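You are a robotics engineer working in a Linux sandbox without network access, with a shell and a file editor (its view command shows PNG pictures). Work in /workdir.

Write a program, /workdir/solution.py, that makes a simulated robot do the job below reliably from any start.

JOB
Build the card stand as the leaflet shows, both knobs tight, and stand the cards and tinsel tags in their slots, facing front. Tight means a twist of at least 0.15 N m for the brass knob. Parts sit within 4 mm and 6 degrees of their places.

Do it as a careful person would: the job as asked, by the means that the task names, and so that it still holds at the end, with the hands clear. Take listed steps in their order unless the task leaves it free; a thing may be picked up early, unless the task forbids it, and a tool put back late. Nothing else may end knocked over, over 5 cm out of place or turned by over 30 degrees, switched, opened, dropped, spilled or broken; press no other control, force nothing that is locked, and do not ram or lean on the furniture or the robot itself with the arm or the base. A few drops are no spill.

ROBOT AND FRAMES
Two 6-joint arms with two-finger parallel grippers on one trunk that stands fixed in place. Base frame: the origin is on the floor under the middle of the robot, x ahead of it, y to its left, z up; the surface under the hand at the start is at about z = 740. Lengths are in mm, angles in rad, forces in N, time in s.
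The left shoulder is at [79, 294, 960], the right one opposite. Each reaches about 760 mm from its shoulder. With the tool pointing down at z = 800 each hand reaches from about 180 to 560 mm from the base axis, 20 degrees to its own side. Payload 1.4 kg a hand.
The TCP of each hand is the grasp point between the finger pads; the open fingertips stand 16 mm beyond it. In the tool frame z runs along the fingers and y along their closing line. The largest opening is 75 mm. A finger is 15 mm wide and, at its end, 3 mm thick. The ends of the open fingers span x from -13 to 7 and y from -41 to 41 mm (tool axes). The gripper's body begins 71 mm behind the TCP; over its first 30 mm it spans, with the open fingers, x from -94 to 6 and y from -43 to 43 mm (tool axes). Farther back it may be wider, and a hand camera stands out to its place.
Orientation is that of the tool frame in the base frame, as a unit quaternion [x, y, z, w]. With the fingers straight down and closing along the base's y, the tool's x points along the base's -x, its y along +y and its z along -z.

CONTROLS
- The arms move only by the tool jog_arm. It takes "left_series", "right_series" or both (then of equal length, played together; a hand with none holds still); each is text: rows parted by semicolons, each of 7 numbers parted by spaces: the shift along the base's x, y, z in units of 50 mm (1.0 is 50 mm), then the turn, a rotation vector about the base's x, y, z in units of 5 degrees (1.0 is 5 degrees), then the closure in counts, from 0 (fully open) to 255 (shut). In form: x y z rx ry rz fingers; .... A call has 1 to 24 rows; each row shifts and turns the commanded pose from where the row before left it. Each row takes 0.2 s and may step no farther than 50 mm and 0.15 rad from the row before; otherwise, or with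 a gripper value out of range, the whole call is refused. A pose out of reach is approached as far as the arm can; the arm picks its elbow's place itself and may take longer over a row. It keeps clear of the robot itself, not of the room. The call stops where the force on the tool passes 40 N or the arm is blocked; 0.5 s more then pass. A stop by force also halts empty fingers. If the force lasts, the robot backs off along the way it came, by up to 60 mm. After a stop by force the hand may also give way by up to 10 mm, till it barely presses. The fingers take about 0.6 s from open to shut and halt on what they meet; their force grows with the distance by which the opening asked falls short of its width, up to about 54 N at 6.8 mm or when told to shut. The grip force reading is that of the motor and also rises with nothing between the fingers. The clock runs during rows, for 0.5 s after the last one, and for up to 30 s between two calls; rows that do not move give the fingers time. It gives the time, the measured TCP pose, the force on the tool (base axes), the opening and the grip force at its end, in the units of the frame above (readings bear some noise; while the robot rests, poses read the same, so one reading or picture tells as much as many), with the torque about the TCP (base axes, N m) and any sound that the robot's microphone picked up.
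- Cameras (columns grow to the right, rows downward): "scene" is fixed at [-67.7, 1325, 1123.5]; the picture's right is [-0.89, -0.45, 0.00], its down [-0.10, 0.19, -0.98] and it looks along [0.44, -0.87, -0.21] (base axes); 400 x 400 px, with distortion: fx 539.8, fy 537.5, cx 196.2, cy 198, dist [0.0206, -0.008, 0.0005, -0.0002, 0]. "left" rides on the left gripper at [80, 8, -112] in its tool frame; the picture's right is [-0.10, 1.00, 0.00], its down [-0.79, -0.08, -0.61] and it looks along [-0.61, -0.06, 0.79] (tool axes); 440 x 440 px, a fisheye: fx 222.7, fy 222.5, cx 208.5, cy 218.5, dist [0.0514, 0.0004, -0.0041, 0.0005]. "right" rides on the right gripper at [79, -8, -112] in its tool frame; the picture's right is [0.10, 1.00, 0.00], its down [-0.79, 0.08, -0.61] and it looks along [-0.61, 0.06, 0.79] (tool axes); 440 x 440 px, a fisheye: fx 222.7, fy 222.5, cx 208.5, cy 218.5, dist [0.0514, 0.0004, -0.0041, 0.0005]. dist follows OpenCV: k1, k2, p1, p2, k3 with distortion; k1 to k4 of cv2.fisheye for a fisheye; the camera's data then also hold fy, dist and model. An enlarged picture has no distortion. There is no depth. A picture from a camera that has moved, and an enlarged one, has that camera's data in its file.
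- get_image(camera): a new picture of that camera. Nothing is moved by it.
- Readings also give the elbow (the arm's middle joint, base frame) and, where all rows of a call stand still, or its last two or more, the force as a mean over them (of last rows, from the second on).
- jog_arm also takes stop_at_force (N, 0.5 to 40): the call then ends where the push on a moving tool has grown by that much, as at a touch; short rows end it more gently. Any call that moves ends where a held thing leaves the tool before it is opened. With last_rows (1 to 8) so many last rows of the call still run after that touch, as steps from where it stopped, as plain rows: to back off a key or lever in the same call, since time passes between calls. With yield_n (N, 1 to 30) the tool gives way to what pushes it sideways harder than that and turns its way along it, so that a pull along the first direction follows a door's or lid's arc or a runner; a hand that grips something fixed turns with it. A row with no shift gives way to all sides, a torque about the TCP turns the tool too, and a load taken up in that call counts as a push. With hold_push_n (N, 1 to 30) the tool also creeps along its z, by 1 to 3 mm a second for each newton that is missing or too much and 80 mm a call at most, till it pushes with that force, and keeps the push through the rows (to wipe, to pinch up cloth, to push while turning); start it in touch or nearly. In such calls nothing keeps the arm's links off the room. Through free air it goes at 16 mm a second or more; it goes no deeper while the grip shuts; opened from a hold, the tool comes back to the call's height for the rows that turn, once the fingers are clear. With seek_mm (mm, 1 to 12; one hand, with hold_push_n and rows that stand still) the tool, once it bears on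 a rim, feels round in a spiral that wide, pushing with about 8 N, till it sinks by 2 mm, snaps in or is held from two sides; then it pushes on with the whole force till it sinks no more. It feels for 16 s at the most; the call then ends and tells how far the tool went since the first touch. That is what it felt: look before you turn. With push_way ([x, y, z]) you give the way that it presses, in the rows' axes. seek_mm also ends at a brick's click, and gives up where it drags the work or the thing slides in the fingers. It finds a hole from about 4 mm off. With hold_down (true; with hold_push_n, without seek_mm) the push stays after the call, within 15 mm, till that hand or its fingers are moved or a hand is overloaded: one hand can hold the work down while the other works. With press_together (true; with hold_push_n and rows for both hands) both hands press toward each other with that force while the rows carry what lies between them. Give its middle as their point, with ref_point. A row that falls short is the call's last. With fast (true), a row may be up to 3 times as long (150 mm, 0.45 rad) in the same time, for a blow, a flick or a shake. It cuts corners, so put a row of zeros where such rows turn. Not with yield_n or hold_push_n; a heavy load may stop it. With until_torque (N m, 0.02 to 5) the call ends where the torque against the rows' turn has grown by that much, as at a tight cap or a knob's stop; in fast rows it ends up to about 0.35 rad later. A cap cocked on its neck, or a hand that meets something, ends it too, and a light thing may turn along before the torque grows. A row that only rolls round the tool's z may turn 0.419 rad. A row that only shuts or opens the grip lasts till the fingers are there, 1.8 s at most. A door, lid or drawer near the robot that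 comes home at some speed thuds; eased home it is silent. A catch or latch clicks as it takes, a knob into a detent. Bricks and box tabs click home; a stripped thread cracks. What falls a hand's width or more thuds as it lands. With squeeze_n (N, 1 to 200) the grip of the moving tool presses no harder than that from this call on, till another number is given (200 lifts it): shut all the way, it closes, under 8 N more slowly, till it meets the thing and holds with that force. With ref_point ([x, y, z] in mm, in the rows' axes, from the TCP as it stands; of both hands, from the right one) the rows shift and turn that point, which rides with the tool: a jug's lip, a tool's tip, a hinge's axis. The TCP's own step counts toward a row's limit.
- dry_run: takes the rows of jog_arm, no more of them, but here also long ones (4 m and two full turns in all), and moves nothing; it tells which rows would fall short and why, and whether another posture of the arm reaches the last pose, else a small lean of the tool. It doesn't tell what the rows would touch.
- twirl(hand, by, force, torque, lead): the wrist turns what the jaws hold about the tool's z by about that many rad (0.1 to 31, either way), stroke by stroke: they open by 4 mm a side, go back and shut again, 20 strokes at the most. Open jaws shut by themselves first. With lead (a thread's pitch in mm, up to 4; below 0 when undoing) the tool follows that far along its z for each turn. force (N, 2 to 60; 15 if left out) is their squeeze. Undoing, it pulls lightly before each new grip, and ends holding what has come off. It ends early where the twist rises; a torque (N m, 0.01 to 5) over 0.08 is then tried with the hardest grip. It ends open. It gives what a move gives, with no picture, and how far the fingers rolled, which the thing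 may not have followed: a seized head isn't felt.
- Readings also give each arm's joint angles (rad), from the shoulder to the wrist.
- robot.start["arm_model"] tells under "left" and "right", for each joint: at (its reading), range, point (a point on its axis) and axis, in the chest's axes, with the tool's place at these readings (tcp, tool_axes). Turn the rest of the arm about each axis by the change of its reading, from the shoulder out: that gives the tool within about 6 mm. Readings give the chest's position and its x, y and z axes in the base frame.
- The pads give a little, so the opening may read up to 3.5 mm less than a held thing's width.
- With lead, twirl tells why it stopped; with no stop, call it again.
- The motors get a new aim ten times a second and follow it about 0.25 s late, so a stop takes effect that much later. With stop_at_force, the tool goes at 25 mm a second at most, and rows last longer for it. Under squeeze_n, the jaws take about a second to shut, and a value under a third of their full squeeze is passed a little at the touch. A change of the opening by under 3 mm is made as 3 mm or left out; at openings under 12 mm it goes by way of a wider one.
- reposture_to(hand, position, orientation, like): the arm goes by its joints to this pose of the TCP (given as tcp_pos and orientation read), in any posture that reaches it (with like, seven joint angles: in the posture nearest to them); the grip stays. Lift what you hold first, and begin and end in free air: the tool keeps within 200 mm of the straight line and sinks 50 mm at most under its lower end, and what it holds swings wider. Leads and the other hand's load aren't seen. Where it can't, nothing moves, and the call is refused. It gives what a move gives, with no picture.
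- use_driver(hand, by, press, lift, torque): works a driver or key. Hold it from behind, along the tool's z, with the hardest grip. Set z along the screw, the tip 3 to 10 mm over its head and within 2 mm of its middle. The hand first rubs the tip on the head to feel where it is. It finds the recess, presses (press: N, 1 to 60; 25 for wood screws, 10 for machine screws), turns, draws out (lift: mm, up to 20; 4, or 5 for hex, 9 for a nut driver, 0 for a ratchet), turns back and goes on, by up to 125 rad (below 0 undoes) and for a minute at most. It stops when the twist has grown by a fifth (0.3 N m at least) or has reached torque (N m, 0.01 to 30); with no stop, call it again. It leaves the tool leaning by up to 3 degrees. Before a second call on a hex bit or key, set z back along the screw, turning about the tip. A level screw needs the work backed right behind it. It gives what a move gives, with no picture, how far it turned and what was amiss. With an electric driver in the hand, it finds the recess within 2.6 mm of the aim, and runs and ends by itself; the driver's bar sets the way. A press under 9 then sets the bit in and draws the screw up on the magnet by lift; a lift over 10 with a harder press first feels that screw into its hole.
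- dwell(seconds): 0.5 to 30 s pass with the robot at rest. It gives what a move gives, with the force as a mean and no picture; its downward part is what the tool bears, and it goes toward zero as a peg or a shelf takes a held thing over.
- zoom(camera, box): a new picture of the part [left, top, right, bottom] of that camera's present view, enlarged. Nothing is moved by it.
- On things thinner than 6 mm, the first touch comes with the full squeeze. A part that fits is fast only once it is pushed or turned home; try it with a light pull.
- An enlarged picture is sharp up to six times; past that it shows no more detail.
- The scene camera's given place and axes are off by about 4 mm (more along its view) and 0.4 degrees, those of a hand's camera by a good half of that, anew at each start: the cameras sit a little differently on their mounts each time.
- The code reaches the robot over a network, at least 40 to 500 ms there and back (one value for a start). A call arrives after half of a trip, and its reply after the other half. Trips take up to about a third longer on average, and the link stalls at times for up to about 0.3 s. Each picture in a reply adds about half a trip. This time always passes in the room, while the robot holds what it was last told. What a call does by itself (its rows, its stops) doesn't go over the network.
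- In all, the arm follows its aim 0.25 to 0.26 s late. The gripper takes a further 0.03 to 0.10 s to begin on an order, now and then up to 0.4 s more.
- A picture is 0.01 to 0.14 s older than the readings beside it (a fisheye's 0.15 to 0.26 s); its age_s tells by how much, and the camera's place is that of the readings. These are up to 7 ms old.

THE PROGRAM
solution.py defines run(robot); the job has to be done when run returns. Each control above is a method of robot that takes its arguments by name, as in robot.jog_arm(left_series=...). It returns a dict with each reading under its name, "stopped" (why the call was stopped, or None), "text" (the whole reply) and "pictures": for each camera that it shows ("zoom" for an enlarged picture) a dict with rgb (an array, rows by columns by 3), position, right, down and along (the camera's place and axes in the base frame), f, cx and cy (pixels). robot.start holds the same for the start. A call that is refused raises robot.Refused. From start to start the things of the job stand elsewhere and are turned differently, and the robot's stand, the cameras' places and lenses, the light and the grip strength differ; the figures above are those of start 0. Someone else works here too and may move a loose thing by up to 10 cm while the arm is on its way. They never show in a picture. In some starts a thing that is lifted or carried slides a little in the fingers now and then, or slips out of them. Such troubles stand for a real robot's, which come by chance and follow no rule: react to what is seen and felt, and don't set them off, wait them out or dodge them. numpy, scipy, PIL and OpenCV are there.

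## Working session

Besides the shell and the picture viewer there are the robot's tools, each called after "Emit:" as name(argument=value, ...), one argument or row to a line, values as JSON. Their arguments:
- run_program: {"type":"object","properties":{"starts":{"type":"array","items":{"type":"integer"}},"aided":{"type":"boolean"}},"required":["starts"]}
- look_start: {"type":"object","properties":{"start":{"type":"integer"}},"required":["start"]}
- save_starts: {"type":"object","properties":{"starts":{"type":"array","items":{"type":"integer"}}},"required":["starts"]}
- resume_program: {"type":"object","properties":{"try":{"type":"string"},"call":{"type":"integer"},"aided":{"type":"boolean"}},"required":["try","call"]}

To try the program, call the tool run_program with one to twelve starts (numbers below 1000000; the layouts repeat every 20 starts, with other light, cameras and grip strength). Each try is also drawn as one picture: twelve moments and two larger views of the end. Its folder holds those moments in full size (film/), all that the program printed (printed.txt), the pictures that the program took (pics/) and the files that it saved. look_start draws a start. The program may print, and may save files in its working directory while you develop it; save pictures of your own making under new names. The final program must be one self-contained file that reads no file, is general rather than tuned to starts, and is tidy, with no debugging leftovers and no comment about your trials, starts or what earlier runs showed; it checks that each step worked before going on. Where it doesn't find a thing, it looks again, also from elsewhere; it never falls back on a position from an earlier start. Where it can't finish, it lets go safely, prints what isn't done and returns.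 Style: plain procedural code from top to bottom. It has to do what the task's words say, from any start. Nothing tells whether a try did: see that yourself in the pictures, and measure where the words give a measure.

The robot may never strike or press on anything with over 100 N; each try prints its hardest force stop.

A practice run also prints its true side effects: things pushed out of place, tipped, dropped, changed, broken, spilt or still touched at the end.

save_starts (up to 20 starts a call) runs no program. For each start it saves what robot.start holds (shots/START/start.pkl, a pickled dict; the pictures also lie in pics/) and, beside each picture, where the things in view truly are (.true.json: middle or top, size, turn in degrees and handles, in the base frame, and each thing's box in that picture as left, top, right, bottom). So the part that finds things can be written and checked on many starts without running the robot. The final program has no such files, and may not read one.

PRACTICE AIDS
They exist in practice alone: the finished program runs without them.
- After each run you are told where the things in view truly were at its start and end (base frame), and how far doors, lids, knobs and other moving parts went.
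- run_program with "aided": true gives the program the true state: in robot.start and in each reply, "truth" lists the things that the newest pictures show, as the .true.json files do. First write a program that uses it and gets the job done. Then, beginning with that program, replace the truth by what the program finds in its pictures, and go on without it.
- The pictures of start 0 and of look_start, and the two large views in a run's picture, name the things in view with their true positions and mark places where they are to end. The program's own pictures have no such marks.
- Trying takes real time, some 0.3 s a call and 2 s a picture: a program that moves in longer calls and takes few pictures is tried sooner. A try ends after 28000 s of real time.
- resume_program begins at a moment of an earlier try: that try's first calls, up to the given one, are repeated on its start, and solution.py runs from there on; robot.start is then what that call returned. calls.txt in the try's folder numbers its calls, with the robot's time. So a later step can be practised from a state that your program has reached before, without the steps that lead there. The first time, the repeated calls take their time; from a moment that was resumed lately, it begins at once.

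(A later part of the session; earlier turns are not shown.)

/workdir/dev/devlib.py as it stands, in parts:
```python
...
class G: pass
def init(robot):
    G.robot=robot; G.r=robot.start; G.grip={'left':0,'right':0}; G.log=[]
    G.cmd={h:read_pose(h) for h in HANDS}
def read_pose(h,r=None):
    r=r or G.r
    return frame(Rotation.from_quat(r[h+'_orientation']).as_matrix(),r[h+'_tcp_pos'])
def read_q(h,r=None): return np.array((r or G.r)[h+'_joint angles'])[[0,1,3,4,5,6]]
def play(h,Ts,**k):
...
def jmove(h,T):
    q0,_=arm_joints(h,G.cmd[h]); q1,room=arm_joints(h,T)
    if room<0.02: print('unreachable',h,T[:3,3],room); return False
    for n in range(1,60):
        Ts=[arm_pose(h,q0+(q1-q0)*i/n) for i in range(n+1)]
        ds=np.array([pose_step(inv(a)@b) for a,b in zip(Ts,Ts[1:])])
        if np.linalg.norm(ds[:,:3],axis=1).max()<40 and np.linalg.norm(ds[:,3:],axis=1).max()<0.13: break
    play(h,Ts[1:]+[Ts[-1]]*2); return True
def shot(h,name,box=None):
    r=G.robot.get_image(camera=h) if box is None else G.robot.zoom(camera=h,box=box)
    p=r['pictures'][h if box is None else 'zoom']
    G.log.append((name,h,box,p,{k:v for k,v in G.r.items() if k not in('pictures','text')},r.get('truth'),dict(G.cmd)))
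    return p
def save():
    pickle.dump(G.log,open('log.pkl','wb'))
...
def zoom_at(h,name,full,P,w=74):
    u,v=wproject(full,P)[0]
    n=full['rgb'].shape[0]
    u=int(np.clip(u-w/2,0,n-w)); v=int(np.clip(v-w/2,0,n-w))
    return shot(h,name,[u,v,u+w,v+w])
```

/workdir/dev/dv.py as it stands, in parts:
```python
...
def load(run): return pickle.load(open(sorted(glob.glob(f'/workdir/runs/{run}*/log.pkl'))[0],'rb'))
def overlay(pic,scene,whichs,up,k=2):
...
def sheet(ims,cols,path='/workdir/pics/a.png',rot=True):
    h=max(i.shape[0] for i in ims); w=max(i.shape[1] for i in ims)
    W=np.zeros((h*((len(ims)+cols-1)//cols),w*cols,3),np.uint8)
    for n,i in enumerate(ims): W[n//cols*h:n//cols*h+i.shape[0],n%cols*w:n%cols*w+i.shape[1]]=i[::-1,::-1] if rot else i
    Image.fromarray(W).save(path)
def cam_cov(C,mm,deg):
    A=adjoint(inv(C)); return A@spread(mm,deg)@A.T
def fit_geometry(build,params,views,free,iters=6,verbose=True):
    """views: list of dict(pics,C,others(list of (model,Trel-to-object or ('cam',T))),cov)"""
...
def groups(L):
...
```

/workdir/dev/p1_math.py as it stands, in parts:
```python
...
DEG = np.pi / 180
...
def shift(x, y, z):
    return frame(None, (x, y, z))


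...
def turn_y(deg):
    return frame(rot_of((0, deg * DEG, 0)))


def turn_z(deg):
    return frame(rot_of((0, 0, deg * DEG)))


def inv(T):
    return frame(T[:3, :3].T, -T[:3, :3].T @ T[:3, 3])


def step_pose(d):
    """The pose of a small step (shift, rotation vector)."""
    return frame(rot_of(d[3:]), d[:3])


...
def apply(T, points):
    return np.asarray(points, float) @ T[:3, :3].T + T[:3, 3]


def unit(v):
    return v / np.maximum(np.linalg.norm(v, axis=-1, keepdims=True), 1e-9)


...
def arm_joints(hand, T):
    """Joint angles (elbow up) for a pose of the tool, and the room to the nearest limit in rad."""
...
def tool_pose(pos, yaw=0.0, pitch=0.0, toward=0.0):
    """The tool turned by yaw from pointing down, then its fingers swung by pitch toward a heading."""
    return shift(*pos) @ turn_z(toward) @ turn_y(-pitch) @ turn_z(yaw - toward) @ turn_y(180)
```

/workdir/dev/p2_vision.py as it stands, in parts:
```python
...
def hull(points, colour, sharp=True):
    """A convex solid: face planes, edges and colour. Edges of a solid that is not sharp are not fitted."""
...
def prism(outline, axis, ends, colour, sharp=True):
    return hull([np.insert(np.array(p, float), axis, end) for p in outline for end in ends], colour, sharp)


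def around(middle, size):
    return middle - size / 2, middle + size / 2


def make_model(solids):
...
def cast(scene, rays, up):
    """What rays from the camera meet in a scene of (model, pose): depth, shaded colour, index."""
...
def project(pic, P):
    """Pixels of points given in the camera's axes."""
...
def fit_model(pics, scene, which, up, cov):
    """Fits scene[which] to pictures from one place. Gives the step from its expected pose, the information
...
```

View /workdir/pics/a.png

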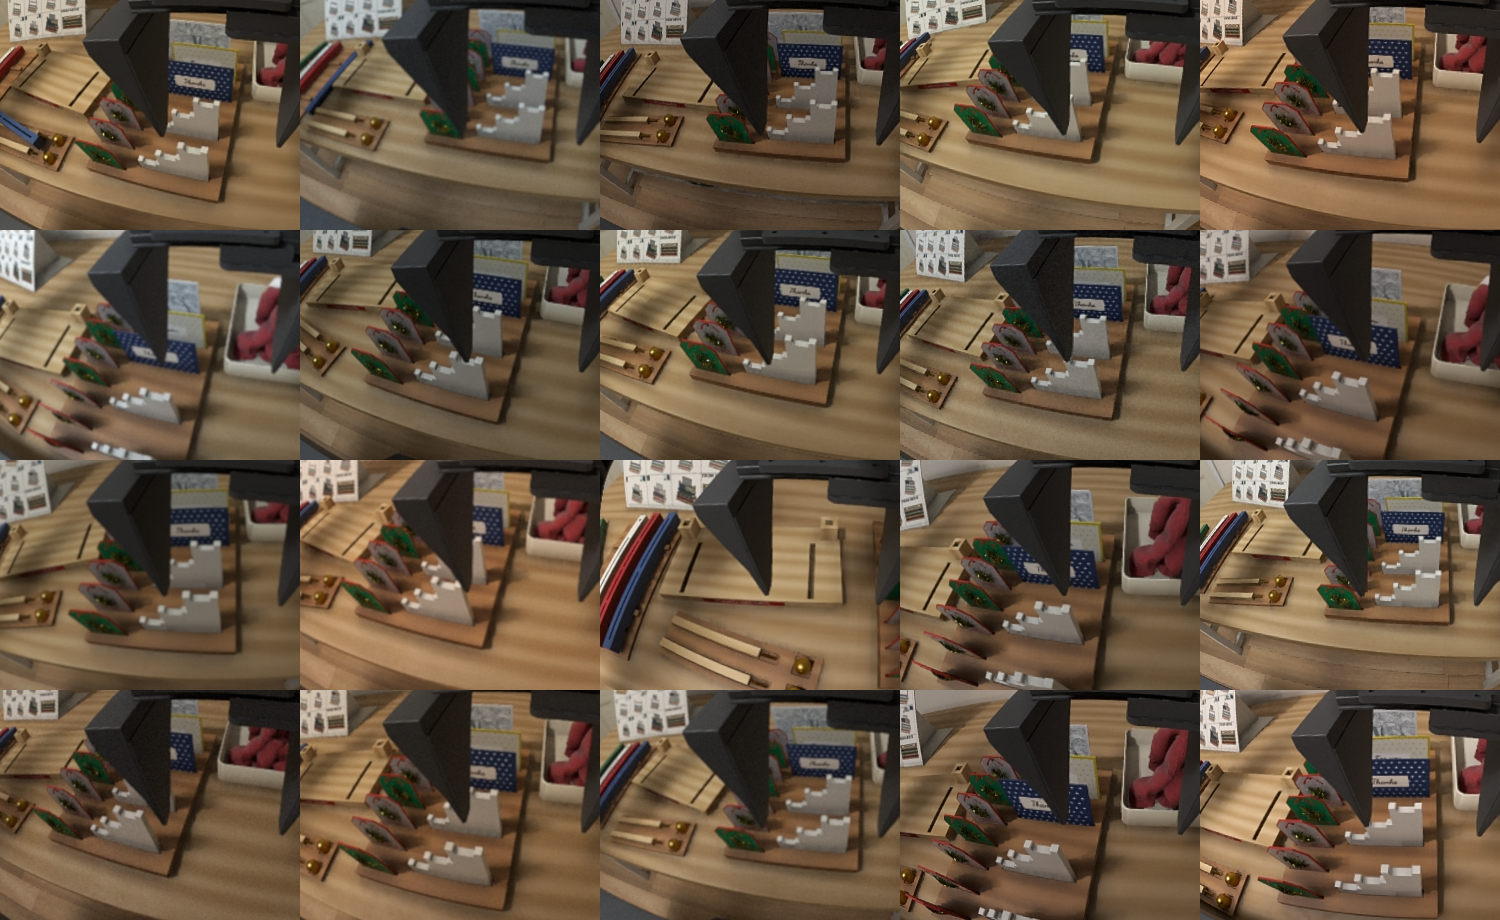

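```bash
cd /workdir/dev && cat >> devlib.py <<'E'
def look_pose(cam,at,roll=0,off=12):
    d=unit(np.array(at,float)-cam); hd=np.arctan2(d[1],d[0])/DEG; pit=np.arccos(-d[2])/DEG
    T=tool_pose([0,0,0],hd,pit-off,hd)@turn_z(roll)
    T[:3,3]=cam-T[:3,:3]@[80,0,-112]
    return T
E
cat > e1.py <<'E'
def view(h,name,cam,at,pts,w,off=15):
    T=look_pose(np.array(cam,float),at,0,off)
    print(name,T[:3,3].round())
    if T[2,3]<880 or not jmove(h,T): return
    f=shot(h,name)
    for P in pts: zoom_at(h,name,f,P,w)
def run(robot):
    init(robot)
    R=[[240,-280,800],[240,-163,800],[430,-280,800],[420,-163,800]]
    jmove('left',tool_pose([300,350,1010]))
    view('right','rack',[180,-280,1040],[340,-250,790],R,130)
    view('right','rack',[230,-470,1040],[380,-250,790],R,130)
    view('right','rack',[380,-500,1030],[400,-250,790],R,130)
    view('right','rack',[380,-290,1080],[460,-270,790],R[2:],130)
    view('right','posts',[250,-90,1000],[255,90,750],[[250,10,760],[260,200,760]],100)
    jmove('right',tool_pose([260,-520,1050]))
    view('left','rack',[330,30,1040],[360,-230,790],R,130)
    view('left','posts',[200,120,1030],[260,100,750],[[250,10,760],[260,200,760]],100,0)
    Q=[[260,400,770],[460,400,770],[260,490,770],[460,490,770]]
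    view('left','rails',[360,150,1000],[360,400,770],Q,130)
    view('left','rails',[360,640,1000],[360,450,770],Q,130)
    view('left','rails',[250,430,1060],[360,430,770],Q,130)
    jmove('left',tool_pose([400,300,1000],0,0))
    jmove('right',look_pose(np.array([330,-130,1040.]),[400,300,1000],0,10))
    for g in (0,150,255):
        G.grip['left']=g; play('left',[G.cmd['left']]*5)
        f=shot('left','finger'); zoom_at('left','finger',f,read_pose('left')[:3,3],150)
    f=shot('right','hand'); zoom_at('right','hand',f,[400,300,1050],110)
    f=shot('scene','hand'); zoom_at('scene','hand',f,[400,300,1090],130)
    save()
E
cat p1_math.py devlib.py e1.py > ../solution.py
```

```text
(no output)
```

Emit:
run_program(
  starts=[5],
)

```text
start 5: the program ran to its end; ended at 59 s after 54 calls; force stops 1, the hardest at 48 N; side effects: none; picture: runs/008_start5/film.png
truly, at the start (base frame, mm): stand base middle [424.0, 97.0, 768.0], turned -89.0 degrees; stepped side middle [232.0, -286.0, 804.0], turned -91.0 degrees; stepped side middle [312.0, -288.0, 804.0], turned -91.0 degrees; red rail middle [364.0, 405.0, 770.0], turned 2.0 degrees; green rail middle [360.0, 509.0, 770.0], turned 2.0 degrees; blue rail middle [366.0, 353.0, 770.0], turned 2.0 degrees; post middle [233.0, 131.0, 753.0], turned 84.0 degrees; post middle [277.0, 126.0, 753.0], turned 84.0 degrees; top bar middle [362.0, 457.0, 767.0], turned 2.0 degrees; tinsel tag middle [254.0, -164.0, 795.0], turned -91.0 degrees; tinsel tag middle [297.0, -164.0, 795.0], turned -91.0 degrees; tinsel tag middle [383.0, -166.0, 795.0], turned -91.0 degrees; tinsel tag middle [469.0, -167.0, 795.0], turned -91.0 degrees; tinsel tag middle [211.0, -163.0, 795.0], turned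 -91.0 degrees; tinsel tag middle [340.0, -165.0, 795.0], turned -91.0 degrees; tinsel tag middle [426.0, -166.0, 795.0], turned -91.0 degrees
truly, at the end (base frame, mm): stand base middle [424.0, 97.0, 768.0], turned -89.0 degrees; stepped side middle [232.0, -286.0, 804.0], turned -91.0 degrees; stepped side middle [312.0, -288.0, 804.0], turned -91.0 degrees; red rail middle [364.0, 405.0, 770.0], turned 2.0 degrees; green rail middle [360.0, 509.0, 770.0], turned 2.0 degrees; blue rail middle [366.0, 353.0, 770.0], turned 2.0 degrees; post middle [233.0, 131.0, 753.0], turned 84.0 degrees; post middle [277.0, 126.0, 753.0], turned 84.0 degrees; top bar middle [362.0, 457.0, 767.0], turned 2.0 degrees; tinsel tag middle [254.0, -164.0, 795.0], turned -91.0 degrees; tinsel tag middle [297.0, -164.0, 795.0], turned -91.0 degrees; tinsel tag middle [383.0, -166.0, 795.0], turned -91.0 degrees; tinsel tag middle [469.0, -167.0, 795.0], turned -91.0 degrees; tinsel tag middle [211.0, -163.0, 795.0], turned -91.0 degrees; tinsel tag middle [340.0, -165.0, 795.0], turned -91.0 degrees; tinsel tag middle [426.0, -166.0, 795.0], turned -91.0 degrees
rack [ 289. -260.  958.]
rack [ 302. -365.  987.]
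rack [ 390. -374.  976.]
unreachable right [ 390.08820408 -373.89744903  975.7747773 ] 0.01844443286682007
rack [ 459. -270.  969.]
unreachable right [ 459.25828841 -270.1854279   969.23219579] 0.017569010112744143
posts [253.  24. 924.]
unreachable right [ 260. -520. 1050.] -0.0978063843101371
rack [345. -96. 986.]
posts [297.  88. 938.]
rails [360. 278. 948.]
rails [360. 521. 931.]
unreachable left [360.         520.68593361 931.38401381] -0.2549988773105971
rails [341. 430. 957.]
STOPPED stopped in row 9 (right hand): the force on the tool passed its limit at 48 N (the readings are from after the stop) (hand on the other arm); the commanded pose is now the measured one
```

```bash
cd /workdir/dev
python3 - <<'E'
exec(open('dv.py').read())
L=load('008')
for i,e in enumerate(L): print(i,e[0],e[1],e[2] is not None,end='; ')
sheet([L[i][3]['rgb'] for i in (6,8,14,16,17,19,22,23,25,27,34,36)],4)
E
```

```text
0 rack right False; 1 rack right True; 2 rack right True; 3 rack right True; 4 rack right True; 5 rack right False; 6 rack right True; 7 rack right True; 8 rack right True; 9 rack right True; 10 posts right False; 11 posts right True; 12 posts right True; 13 rack left False; 14 rack left True; 15 rack left True; 16 rack left True; 17 rack left True; 18 posts left False; 19 posts left True; 20 posts left True; 21 rails left False; 22 rails left True; 23 rails left True; 24 rails left True; 25 rails left True; 26 rails left False; 27 rails left True; 28 rails left True; 29 rails left True; 30 rails left True; 31 finger left False; 32 finger left True; 33 finger left False; 34 finger left True; 35 finger left False; 36 finger left True; 37 hand right False; 38 hand right True; 39 hand scene False; 40 hand scene True; 
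```

View /workdir/pics/a.png

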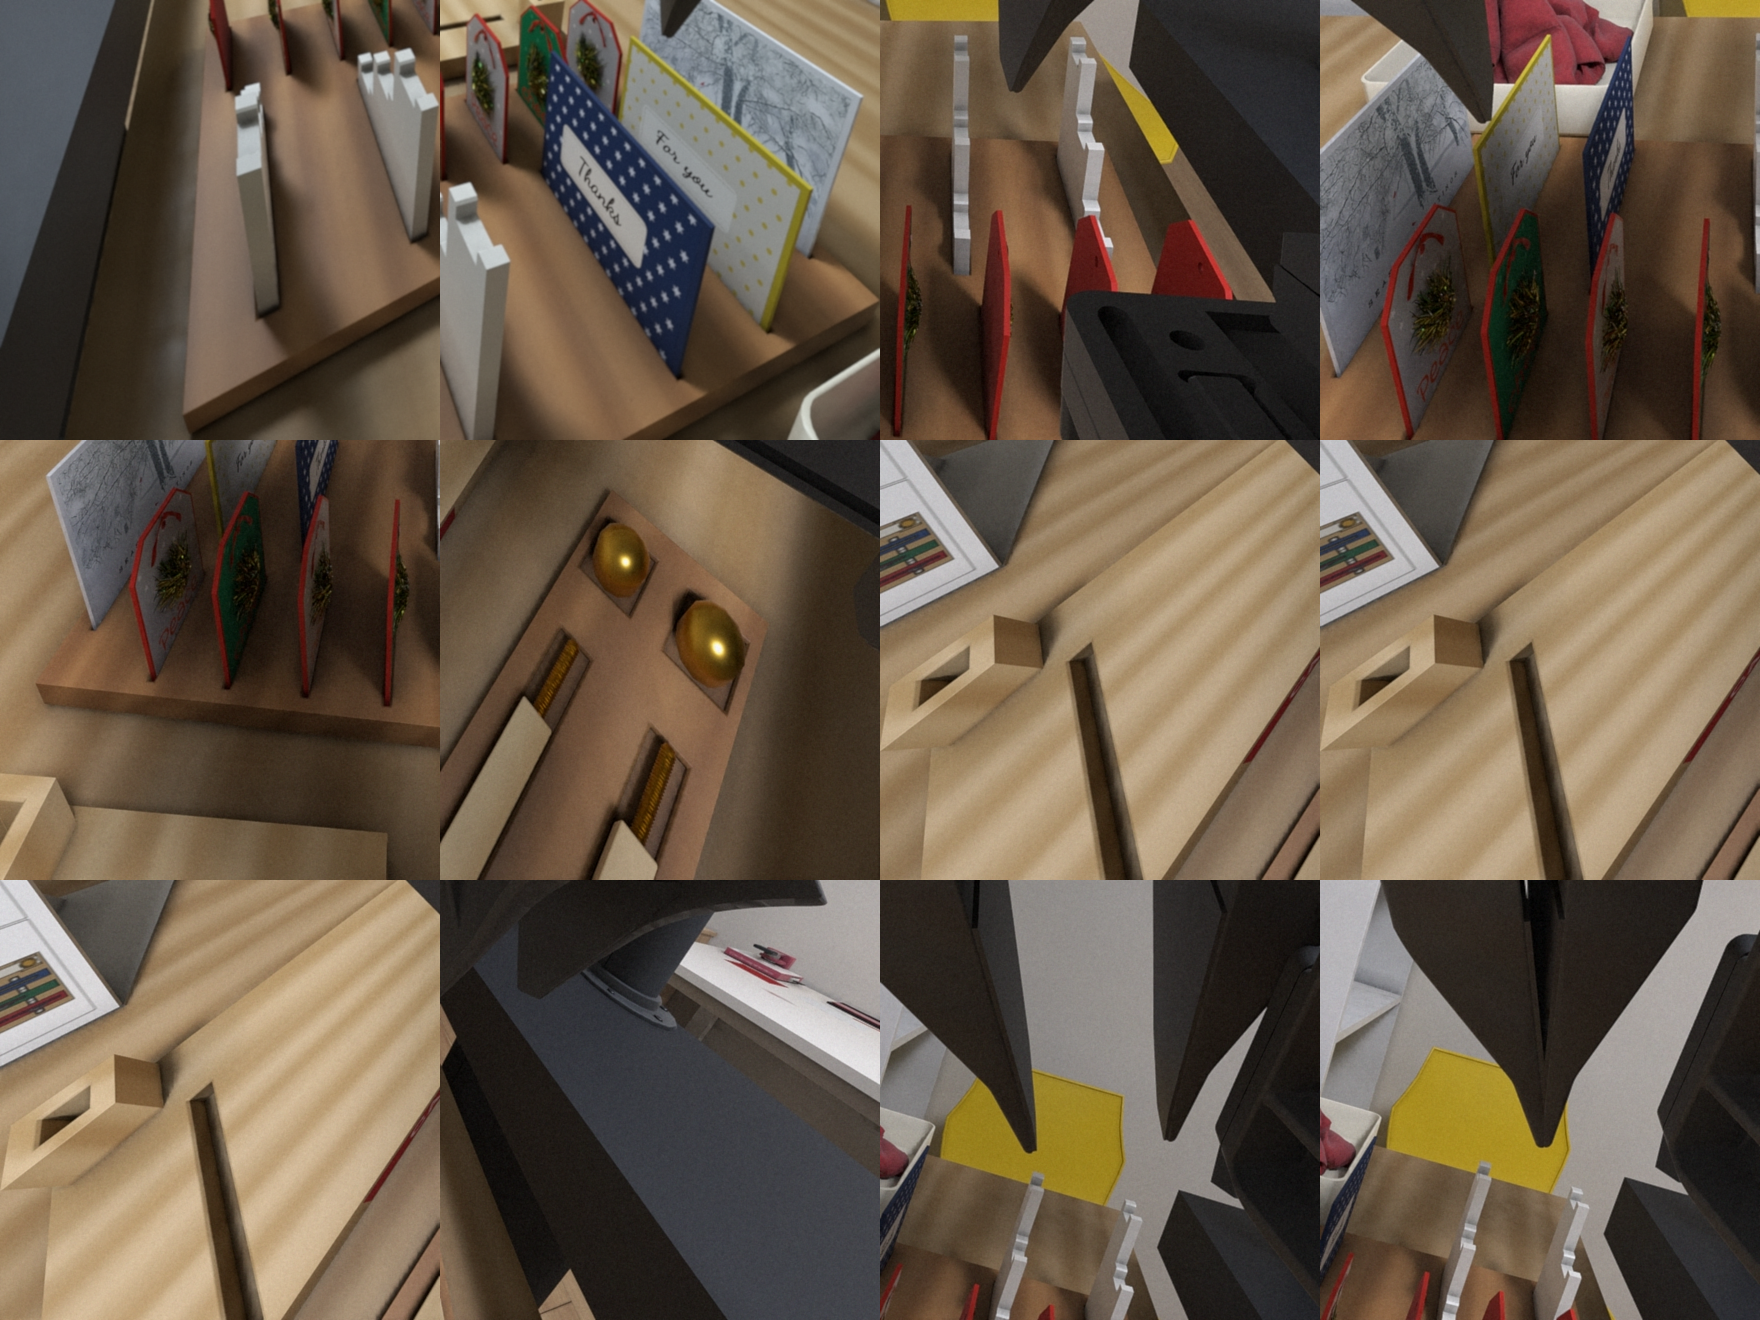

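```bash
cd /workdir/dev; python3 - <<'E'
exec(open('dv.py').read())
np.set_printoptions(precision=2,suppress=True,linewidth=170)
for v in groups(load('008')):
    h=v['h']
    if h=='scene': continue
    print(v['name'],h,arm_joints(h,v['cmd'][h])[0],read_q(h,v['r']),v['cmd'][h][:3,3].round(),v['r'][h+'_tcp_pos'],v['r']['stopped'])
E
cat ../runs/008*/calls.txt | grep jog
```

```text
rack right [ 0.17 -0.28  2.14  0.96  1.57 -0.01] [ 0.18 -0.28  2.14  0.97  1.57 -0.01] [ 289. -260.  958.] [286.6, -258.5, 958.0] None
rack right [-0.47 -0.15  1.95  1.27  1.02 -1.42] [-0.46 -0.16  1.96  1.25  1.03 -1.4 ] [ 302. -365.  987.] [299.4, -364.1, 985.1] None
posts right [ 1.01  0.27  1.73  0.82  1.39 -0.51] [ 1.01  0.26  1.76  0.81  1.39 -0.51] [253.  24. 924.] [251.0, 19.4, 921.6] None
rack left [ 0.89  0.56  1.11  0.99  1.29 -0.49] [ 0.88  0.55  1.14  1.    1.31 -0.47] [345. -96. 986.] [347.4, -82.1, 985.4] None
posts left [0.72 0.15 1.81 0.97 1.66 0.39] [ 0.79  0.38  1.44  1.    1.46 -0.08] [297.  88. 938.] [334.4, 1.3, 963.1] None
rails left [0.25 0.19 1.76 1.35 2.12 1.86] [ 0.79  0.38  1.44  1.    1.47 -0.06] [360. 278. 948.] [335.5, 4.2, 962.9] None
rails left [-0.4   0.21  1.67  1.17  1.53 -0.4 ] [ 0.55  0.51  1.28  1.38  0.75 -1.05] [341. 430. 957.] [329.3, 24.6, 979.9] None
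finger left [-0.    0.45  1.19  1.5   1.57 -0.  ] [ 0.58  0.52  1.2   1.23  0.73 -0.81] [ 400.  300. 1000.] [349.4, -11.7, 1000.2] None
finger left [-0.    0.45  1.19  1.5   1.57 -0.  ] [ 0.58  0.52  1.2   1.25  0.72 -0.83] [ 400.  300. 1000.] [345.6, -10.3, 1000.7] None
finger left [-0.    0.45  1.19  1.5   1.57 -0.  ] [ 0.58  0.52  1.2   1.25  0.74 -0.84] [ 400.  300. 1000.] [346.8, -7.7, 998.2] None
hand right [ 0.51 -0.12  2.01  0.1   0.71 -0.32] [ 0.8   0.07  2.    0.34  0.73 -0.31] [ 351.   -3. 1088.] [244.6, 53.6, 989.3] None
1 1.9 s jog_arm
2 4.1 s jog_arm
8 10.2 s jog_arm
14 17.8 s jog_arm
18 23.9 s jog_arm
24 29.2 s jog_arm
28 32.3 s jog_arm
34 38.1 s jog_arm
40 42.6 s jog_arm
41 45.3 s jog_arm
42 47.2 s jog_arm
45 51.0 s jog_arm
48 54.4 s jog_arm
```

```bash
cd /workdir/dev; cat > g1.py <<'E'
RED,GREEN,BLUE=(180,45,50),(55,125,85),(65,95,165)
def moved(solids,T): return [hull(apply(T,s['points']),s['colour'],bool(len(s['edges']))) for s in solids]
def side_solids(h1=48,h2=82,nd=8,nw=23,lug=8.5,**k):
    S=[]
    for x,top in ((-40,h1),(0,h2),(40,116)):
        S+=[box((x-20,x+20),(-4.5,4.5),(0,top-nd),WHITE),box((x-20,x-nw/2),(-4.5,4.5),(top-nd,top),WHITE),box((x+nw/2,x+20),(-4.5,4.5),(top-nd,top),WHITE)]
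    return S
def tag_solids(face,tw=70,th=98,tt=3,tsh=78,ttop=36,**k):
    o=[(-tw/2,0),(tw/2,0),(tw/2,tsh),(ttop/2,th),(-ttop/2,th),(-tw/2,tsh)]
    b=2.5
    i=[(-tw/2+b,b),(tw/2-b,b),(tw/2-b,tsh-b*.4),(ttop/2-b*.4,th-b),(-ttop/2+b*.4,th-b),(-tw/2+b,tsh-b*.4)]
    return [prism(o,0,(-tt/2,tt/2),(200,50,45)),prism(i,0,(-tt/2-.05,-tt/2),face)]
def card_solids(w,h,col,ct=3):
    return [box(around(0,ct),around(0,w),(0,h),col)]
def rack_model(**p):
    S=[box((p['x0'],p['x1']),(p['y0'],p['y1']),(0,p['t']),TRAY)]
    for x in (0,80): S+=moved(side_solids(**p),shift(x,0,6)@turn_z(-90))
    for k in range(7): S+=moved(tag_solids((20,120,60) if k in(0,3,5) else (190,185,190),**p),shift(p['tx']+43*k,p['ty'],6)@turn_y(p['lean']))
    for n,col in (('a',(35,50,110)),('b',(200,190,70)),('c',(200,205,215))):
        S+=moved(card_solids(p[n+'w'],p[n+'h'],col,p['ct']),shift(p[n+'x'],p['cy'],6)@turn_y(p[n+'l']))
    return make_model(S)
def wire(pic,M,C,k=2):
    im=cv2.resize(pic['rgb'],None,fx=k,fy=k,interpolation=cv2.INTER_CUBIC)
    for a,b in M['edges']:
        P=apply(C,np.linspace(a,b,40)); v=cast([(M,C)],unit(P),C[:3,2])[0]>np.linalg.norm(P,axis=1)-.5
        for uv in project(pic,P[v]):
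            if abs(uv).max()<2000: cv2.circle(im,tuple(np.round(((uv+.5)*k-.5)*8).astype(int)),6,(0,255,255),-1,cv2.LINE_AA,3)
    return im
E
cat > v7.py <<'E'
exec(open('dv.py').read()); exec(open('g1.py').read())
R=shift(232,-286.3,740)@turn_z(-1)
V=[v for run in('005','008') for v in groups(load(run)) if v['name']=='rack']
P=dict(x0=-45,x1=300,y0=-80,y1=170,t=22,h1=48,h2=82,nd=8,nw=23,tw=70,th=98,tt=3,tsh=78,ttop=36,tx=-21,ty=123.5,lean=-1.5,aw=130,ah=95,ax=160,bw=130,bh=95,bx=210,cw=170,ch=120,cx=260,cy=0,ct=3,al=0,bl=0,cl=0)
M=rack_model(**P)
for v in V:
    v['C']=v['W']@R; v['rel']=[(TABLE,shift(0,0,-740))]; v['cov']=cam_cov(v['C'],6,2.5)
    d,I,m,n=fit_model(v['pics'],[(M,v['C']),(TABLE,v['W'])]+v['cam'],0,v['W'][:3,2],v['cov']); print(d.round(2),m,n); v['C']=v['C']@step_pose(d)
sheet([wire(V[i]['pics'][j],M,V[i]['C'],1) for i,j in((0,0),(0,2),(0,3),(0,6),(1,1),(1,2),(2,1),(3,3),(4,3),(4,4),(4,0),(2,3))],4)
E
python3 v7.py
```

```text
[-1.480e+00  1.545e+01 -1.310e+00  2.000e-02  1.000e-02 -8.000e-02] 0.3945139553151456 6192
[ 1.60e+00  1.62e+01 -5.40e+00  6.00e-02  1.00e-02 -6.00e-02] 0.4146904957272209 3242
[ 3.48e+00  1.29e+01  1.93e+00  1.00e-02  1.00e-02 -5.00e-02] 0.39179508277887304 5793
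[ 2.77 17.11  1.39  0.03  0.   -0.08] 0.47388134492594614 5358
[-8.07 -2.68  7.01  0.    0.   -0.06] 0.6118294041808234 4573
```

View /workdir/pics/a.png

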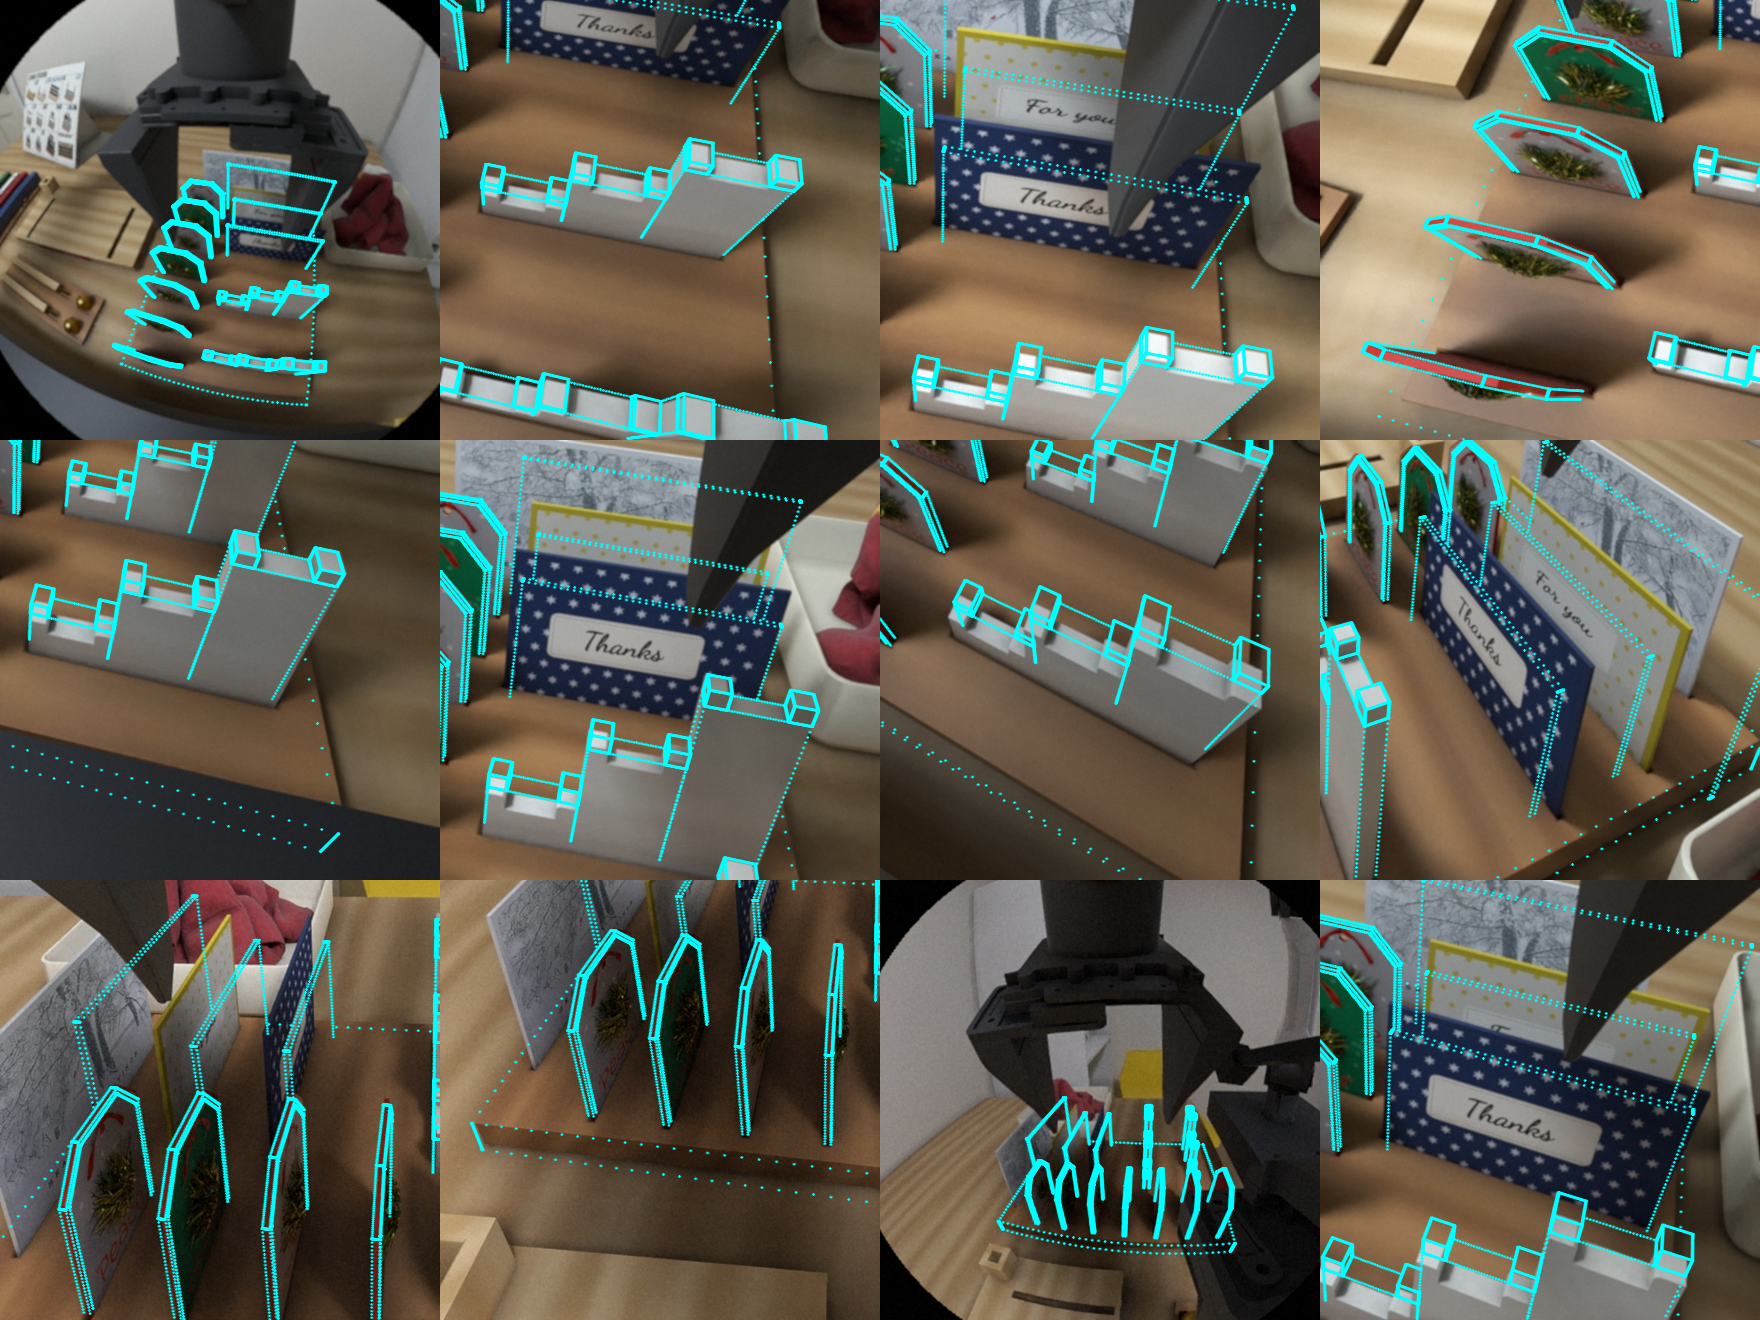

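```bash
cd /workdir/dev; cat >> dv.py <<'E'
def ray(pic,C,u,v,rot=True):
    if rot: u,v=439-u,439-v
    x=(u+.5-pic['cx'])/pic['f']; y=(v+.5-pic['cy'])/pic.get('fy',pic['f'])
    if pic.get('model')=='fisheye':
        r=np.hypot(x,y); t=r; k=pic['dist']
        for _ in range(9): t=r/(1+k[0]*t**2+k[1]*t**4+k[2]*t**6+k[3]*t**8)
        x,y=x/r*np.tan(t),y/r*np.tan(t)
    W=inv(C); return W[:3,3],W[:3,:3]@unit(np.array([x,y,1]))
def onplane(r,ax,val): o,d=r; return (o+d*(val-o[ax])/d[ax]).round(1)
E
cat >> v7.py <<'E'
def r(i,j,u,v): return ray(V[i]['pics'][j],V[i]['C'],u,v)
for n,a,b in(('navy',(241,378),(273,222)),('yel',(329,329),(372,188)),('win',(370,257),(422,95))):
    p=onplane(r(3,3,*a),2,21); print(n,p,onplane(r(3,3,*b),0,p[0]))
p=onplane(r(4,4,92,188),2,21); print(p,onplane(r(4,4,47,30),0,p[0]))
print(onplane(r(4,4,38,245),2,21),onplane(r(0,1,300,278),2,21),onplane(r(0,6,83,400),2,21))
E
python3 v7.py | tail -5
```

```text
navy [172.8 -70.6  21. ] [172.8 -66.9 113.7]
yel [230.1 -68.3  21. ] [230.1 -67.  112.2]
win [286.1 -44.6  21. ] [286.1 -43.  132.5]
[287.8 133.8  21. ] [287.8 130.6 132.7]
[296.1 170.2  21. ] [-33.5 -81.8  21. ] [-38.1 163.3  21. ]
```

```bash
cd /workdir/dev; python3 - <<'E'
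s=open('g1.py').read()
s=s.replace("shift(p[n+'x'],p['cy'],6)","shift(p[n+'x'],p[n+'y'],6)").replace("""        S+=[box((x-20,x+20),(-4.5,4.5),(0,top-nd),WHITE),box((x-20,x-nw/2),(-4.5,4.5),(top-nd,top),WHITE),box((x+nw/2,x+20),(-4.5,4.5),(top-nd,top),WHITE)]""",
"""        S+=[box((x-20,x+20),(-4.5,4.5),(0,top-nd),WHITE),box((x-20,x-nw/2),(-4.5,4.5),(top-nd,top),WHITE),box((x+nw/2,x+20),(-4.5,4.5),(top-nd,top if x==40 else top-nd+k['bl_']),WHITE)]""")
s=s.replace("box((p['x0'],p['x1']),(p['y0'],p['y1']),(0,p['t']),TRAY)]","box((p['x0'],p['x1']),(p['y0'],p['y1']),(0,p['t']),TRAY)]")
s=s.replace("moved(card_solids(p[n+'w'],p[n+'h'],col,p['ct'])","moved(card_solids(p[n+'w'],p[n+'h'],col,p['ct'])+([box((-p['ct']/2-.05,-p['ct']/2),around(0,p['bw']-6),(3,p['bh']-3),(195,195,185))] if n=='b' else [])")
open('g1.py','w').write(s)
E
cat > v7.py <<'E'
exec(open('dv.py').read()); exec(open('g1.py').read())
R=shift(232,-286.3,740)@turn_z(-1)
V=[v for run in('005','008') for v in groups(load(run)) if v['name']=='rack']
P=dict(x0=-35,x1=298,y0=-80,y1=168,t=21,h1=48,h2=82,nd=11,nw=23,bl_=8,tw=70,th=98,tt=3,tsh=78,ttop=36,tx=-21,ty=123.5,lean=-1.5,aw=135,ah=107,ax=172,bw=135,bh=107,bx=230,cw=175,ch=126,cx=287,cy=44,ay=0,by=0,ct=3,al=0,bl=0,cl=0)
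for v in V:
    v['C']=v['W']@R; v['rel']=[(TABLE,shift(0,0,-740))]; v['cov']=cam_cov(v['C'],6,2.5)
P=fit_geometry(rack_model,P,V,list(P),8)
M=rack_model(**P)
sheet([overlay(V[i]['pics'][j],V[i]['scene'],[0],V[i]['C'][:3,2]) for i,j in((1,1),(3,3))],2)
E
time python3 v7.py
```

```text
4 0.83 x0=-34.85(0.11) x1=305.03(0.70) y0=-82.32(0.19) y1=167.77(0.23) t=19.87(0.34) h1=40.29(0.18) h2=78.18(0.15) nd=8.12(0.13) nw=22.48(0.10) bl_=7.78(0.18) tw=72.26(0.08) th=99.25(0.17) tt=2.01(0.04) tsh=82.70(0.20) ttop=40.34(0.19) tx=-17.04(0.06) ty=122.77(0.07) lean=-1.98(0.02) aw=139.64(0.18) ah=107.82(0.26) ax=175.00(0.35) bw=136.79(0.48) bh=105.70(0.23) bx=229.51(0.25) cw=177.38(0.40) ch=126.37(0.35) cx=291.80(0.53) cy=43.14(0.22) ay=-0.08(0.09) by=-1.29(0.24) ct=2.66(0.12) al=-1.80(0.24) bl=1.22(0.09) cl=-1.13(0.37)
7 0.84 x0=-34.81(0.11) x1=305.11(0.72) y0=-82.33(0.19) y1=167.78(0.23) t=19.88(0.34) h1=40.32(0.18) h2=78.20(0.14) nd=8.11(0.13) nw=22.64(0.10) bl_=7.74(0.18) tw=72.24(0.08) th=99.35(0.17) tt=2.02(0.04) tsh=82.74(0.20) ttop=40.34(0.19) tx=-16.89(0.06) ty=122.74(0.07) lean=-2.10(0.02) aw=139.63(0.18) ah=107.83(0.26) ax=175.04(0.35) bw=138.71(0.19) bh=106.19(0.20) bx=227.92(0.22) cw=177.36(0.40) ch=126.48(0.34) cx=291.93(0.52) cy=43.13(0.22) ay=-0.11(0.09) by=-0.30(0.11) ct=2.69(0.12) al=-1.83(0.24) bl=1.80(0.09) cl=-1.21(0.37)
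real	0m39.861s
user	1m9.226s
sys	0m0.931s
```

View /workdir/pics/a.png

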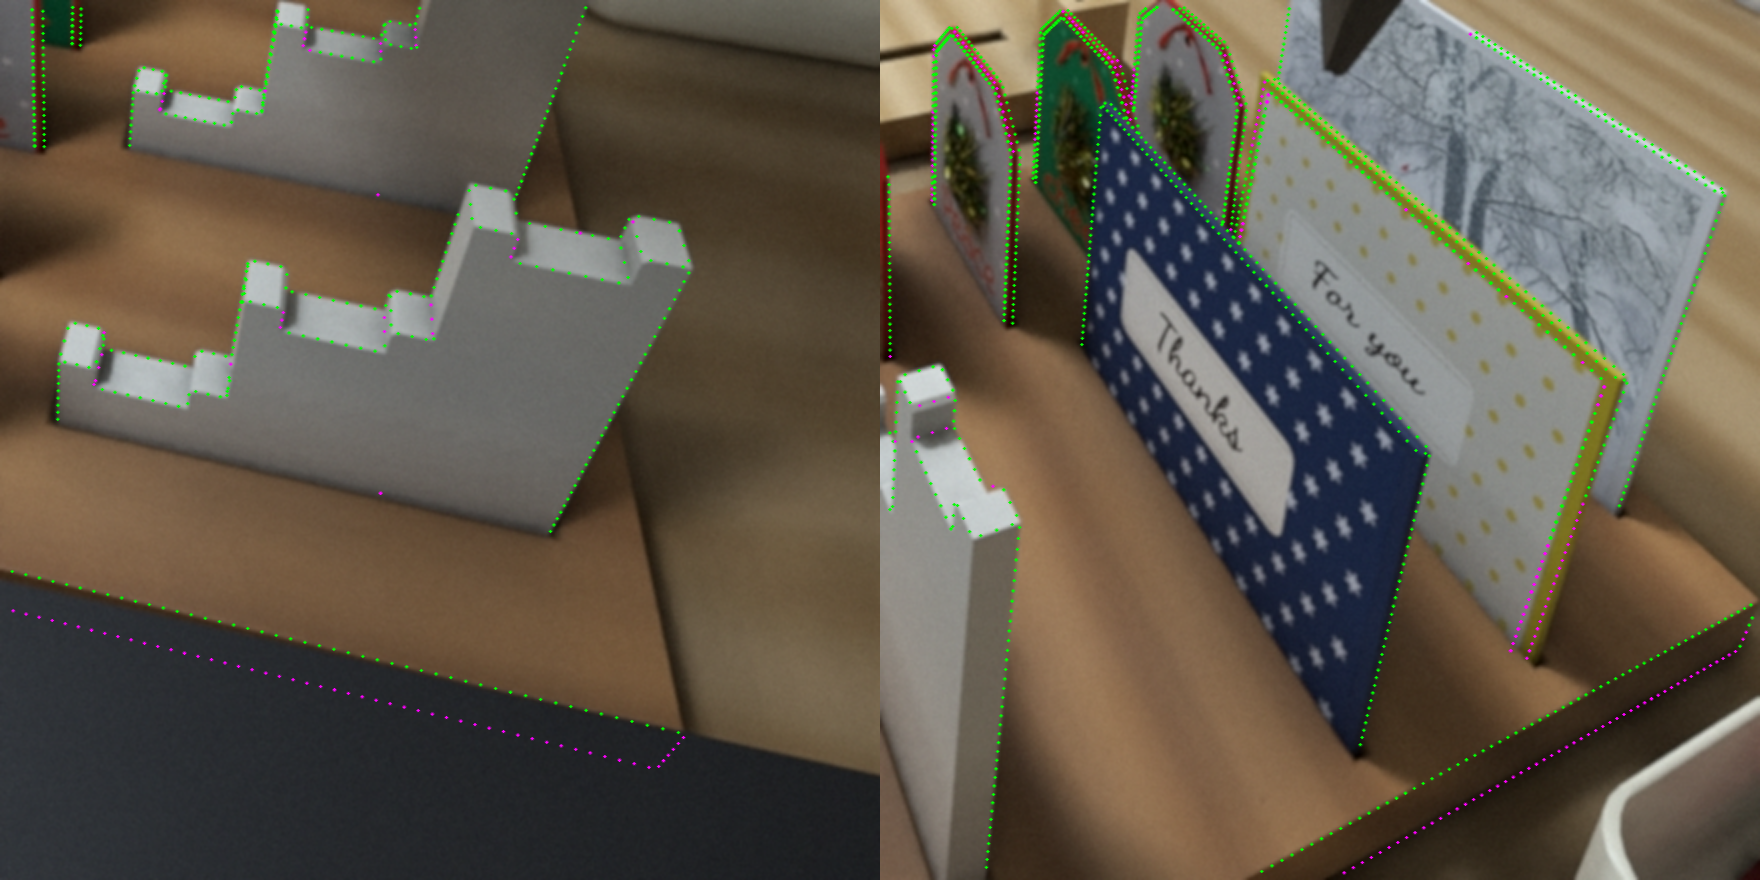

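```bash
cd /workdir/dev
cat > e1.py <<'E'
def view(h,name,cam,at,pts,w,off=15):
    for dz in range(0,100,10):
        T=look_pose(np.array(cam,float)-[0,0,dz],at,0,off-dz/10)
        if arm_joints(h,T)[1]>0.05: break
    print(name,T[:3,3].round())
    if T[2,3]<840 or not jmove(h,T): return
    f=shot(h,name)
    for P in pts: zoom_at(h,name,f,P,w)
def run(robot):
    init(robot)
    jmove('right',tool_pose([260,-480,980]))
    Q=[[430,150,760],[630,150,760],[420,280,770],[600,280,770],[450,440,760],[630,410,760]]
    view('left','rails',[300,280,1000],[500,280,770],Q,130,20)
    view('left','rails',[380,20,950],[520,220,770],Q[:4],130,20)
    view('left','rails',[350,520,950],[520,330,770],Q[2:],130,20)
    view('left','rails',[420,280,1000],[500,280,770],Q,130,20)
    Q=[[362,-100,760],[362,90,750]]
    view('left','posts',[230,0,950],[362,0,750],Q,100,20)
    view('left','posts',[300,150,950],[362,-50,750],Q,100,20)
    jmove('left',tool_pose([400,300,900],0,0))
    for g in (0,150,255):
        G.grip['left']=g; play('left',[G.cmd['left']]*5)
        f=shot('left','finger'); zoom_at('left','finger',f,read_pose('left')[:3,3],150)
    f=shot('scene','hand'); zoom_at('scene','hand',f,[400,300,980],130)
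    view('right','posts',[300,-280,900],[362,-100,750],Q[:1],74,20)
    save()
E
cat p1_math.py devlib.py e1.py > ../solution.py
```

```text
(no output)
```

Emit:
run_program(
  starts=[1],
)

```text
start 1: the program ran to its end; ended at 48 s after 52 calls; force stops 0; side effects: none; picture: runs/009_start1/film.png
truly, at the start (base frame, mm): stand base middle [553.0, -62.0, 768.0], turned -93.0 degrees; stepped side middle [394.0, -438.0, 804.0], turned -91.0 degrees; stepped side middle [474.0, -439.0, 804.0], turned -91.0 degrees; red rail middle [503.0, 249.0, 770.0], turned -1.0 degrees; green rail middle [546.0, 427.0, 753.0], turned -16.0 degrees; blue rail middle [538.0, 132.0, 751.0], turned -4.0 degrees; post middle [341.0, 10.0, 753.0], turned 89.0 degrees; post middle [385.0, 9.0, 753.0], turned 89.0 degrees; top bar middle [504.0, 301.0, 767.0], turned -1.0 degrees; tinsel tag middle [416.0, -315.0, 795.0], turned -91.0 degrees; tinsel tag middle [459.0, -316.0, 795.0], turned -91.0 degrees; tinsel tag middle [545.0, -318.0, 795.0], turned -91.0 degrees; tinsel tag middle [631.0, -319.0, 795.0], turned -91.0 degrees; tinsel tag middle [373.0, -315.0, 795.0], turned -91.0 degrees; tinsel tag middle [502.0, -317.0, 795.0], turned -91.0 degrees; tinsel tag middle [588.0, -318.0, 795.0], turned -91.0 degrees
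truly, at the end (base frame, mm): stand base middle [553.0, -62.0, 768.0], turned -93.0 degrees; stepped side middle [394.0, -438.0, 804.0], turned -91.0 degrees; stepped side middle [474.0, -439.0, 804.0], turned -91.0 degrees; red rail middle [503.0, 249.0, 770.0], turned -1.0 degrees; green rail middle [546.0, 427.0, 753.0], turned -16.0 degrees; blue rail middle [538.0, 132.0, 751.0], turned -4.0 degrees; post middle [341.0, 10.0, 753.0], turned 89.0 degrees; post middle [385.0, 9.0, 753.0], turned 89.0 degrees; top bar middle [504.0, 301.0, 767.0], turned -1.0 degrees; tinsel tag middle [416.0, -315.0, 795.0], turned -91.0 degrees; tinsel tag middle [459.0, -316.0, 795.0], turned -91.0 degrees; tinsel tag middle [545.0, -318.0, 795.0], turned -91.0 degrees; tinsel tag middle [631.0, -319.0, 795.0], turned -91.0 degrees; tinsel tag middle [373.0, -315.0, 795.0], turned -91.0 degrees; tinsel tag middle [502.0, -317.0, 795.0], turned -91.0 degrees; tinsel tag middle [588.0, -318.0, 795.0], turned -91.0 degrees
rails [415. 280. 924.]
rails [454. 125. 901.]
rails [436. 423. 904.]
rails [498. 280. 887.]
posts [334.   0. 860.]
posts [336.  34. 885.]
posts [ 341. -160.  847.]
```

```bash
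cd /workdir/dev; python3 - <<'E'
exec(open('dv.py').read())
L=load('009')
for i,e in enumerate(L): print(i,e[0],e[2] is not None,end='; ')
sheet([L[i][3]['rgb'] for i in (0,1,8,9,13,25,28,31,35,37,39,26)],4)
E
```

```text
0 rails False; 1 rails True; 2 rails True; 3 rails True; 4 rails True; 5 rails True; 6 rails True; 7 rails False; 8 rails True; 9 rails True; 10 rails True; 11 rails True; 12 rails False; 13 rails True; 14 rails True; 15 rails True; 16 rails True; 17 rails False; 18 rails True; 19 rails True; 20 rails True; 21 rails True; 22 rails True; 23 rails True; 24 posts False; 25 posts True; 26 posts True; 27 posts False; 28 posts True; 29 posts True; 30 finger False; 31 finger True; 32 finger False; 33 finger True; 34 finger False; 35 finger True; 36 hand False; 37 hand True; 38 posts False; 39 posts True; 
```

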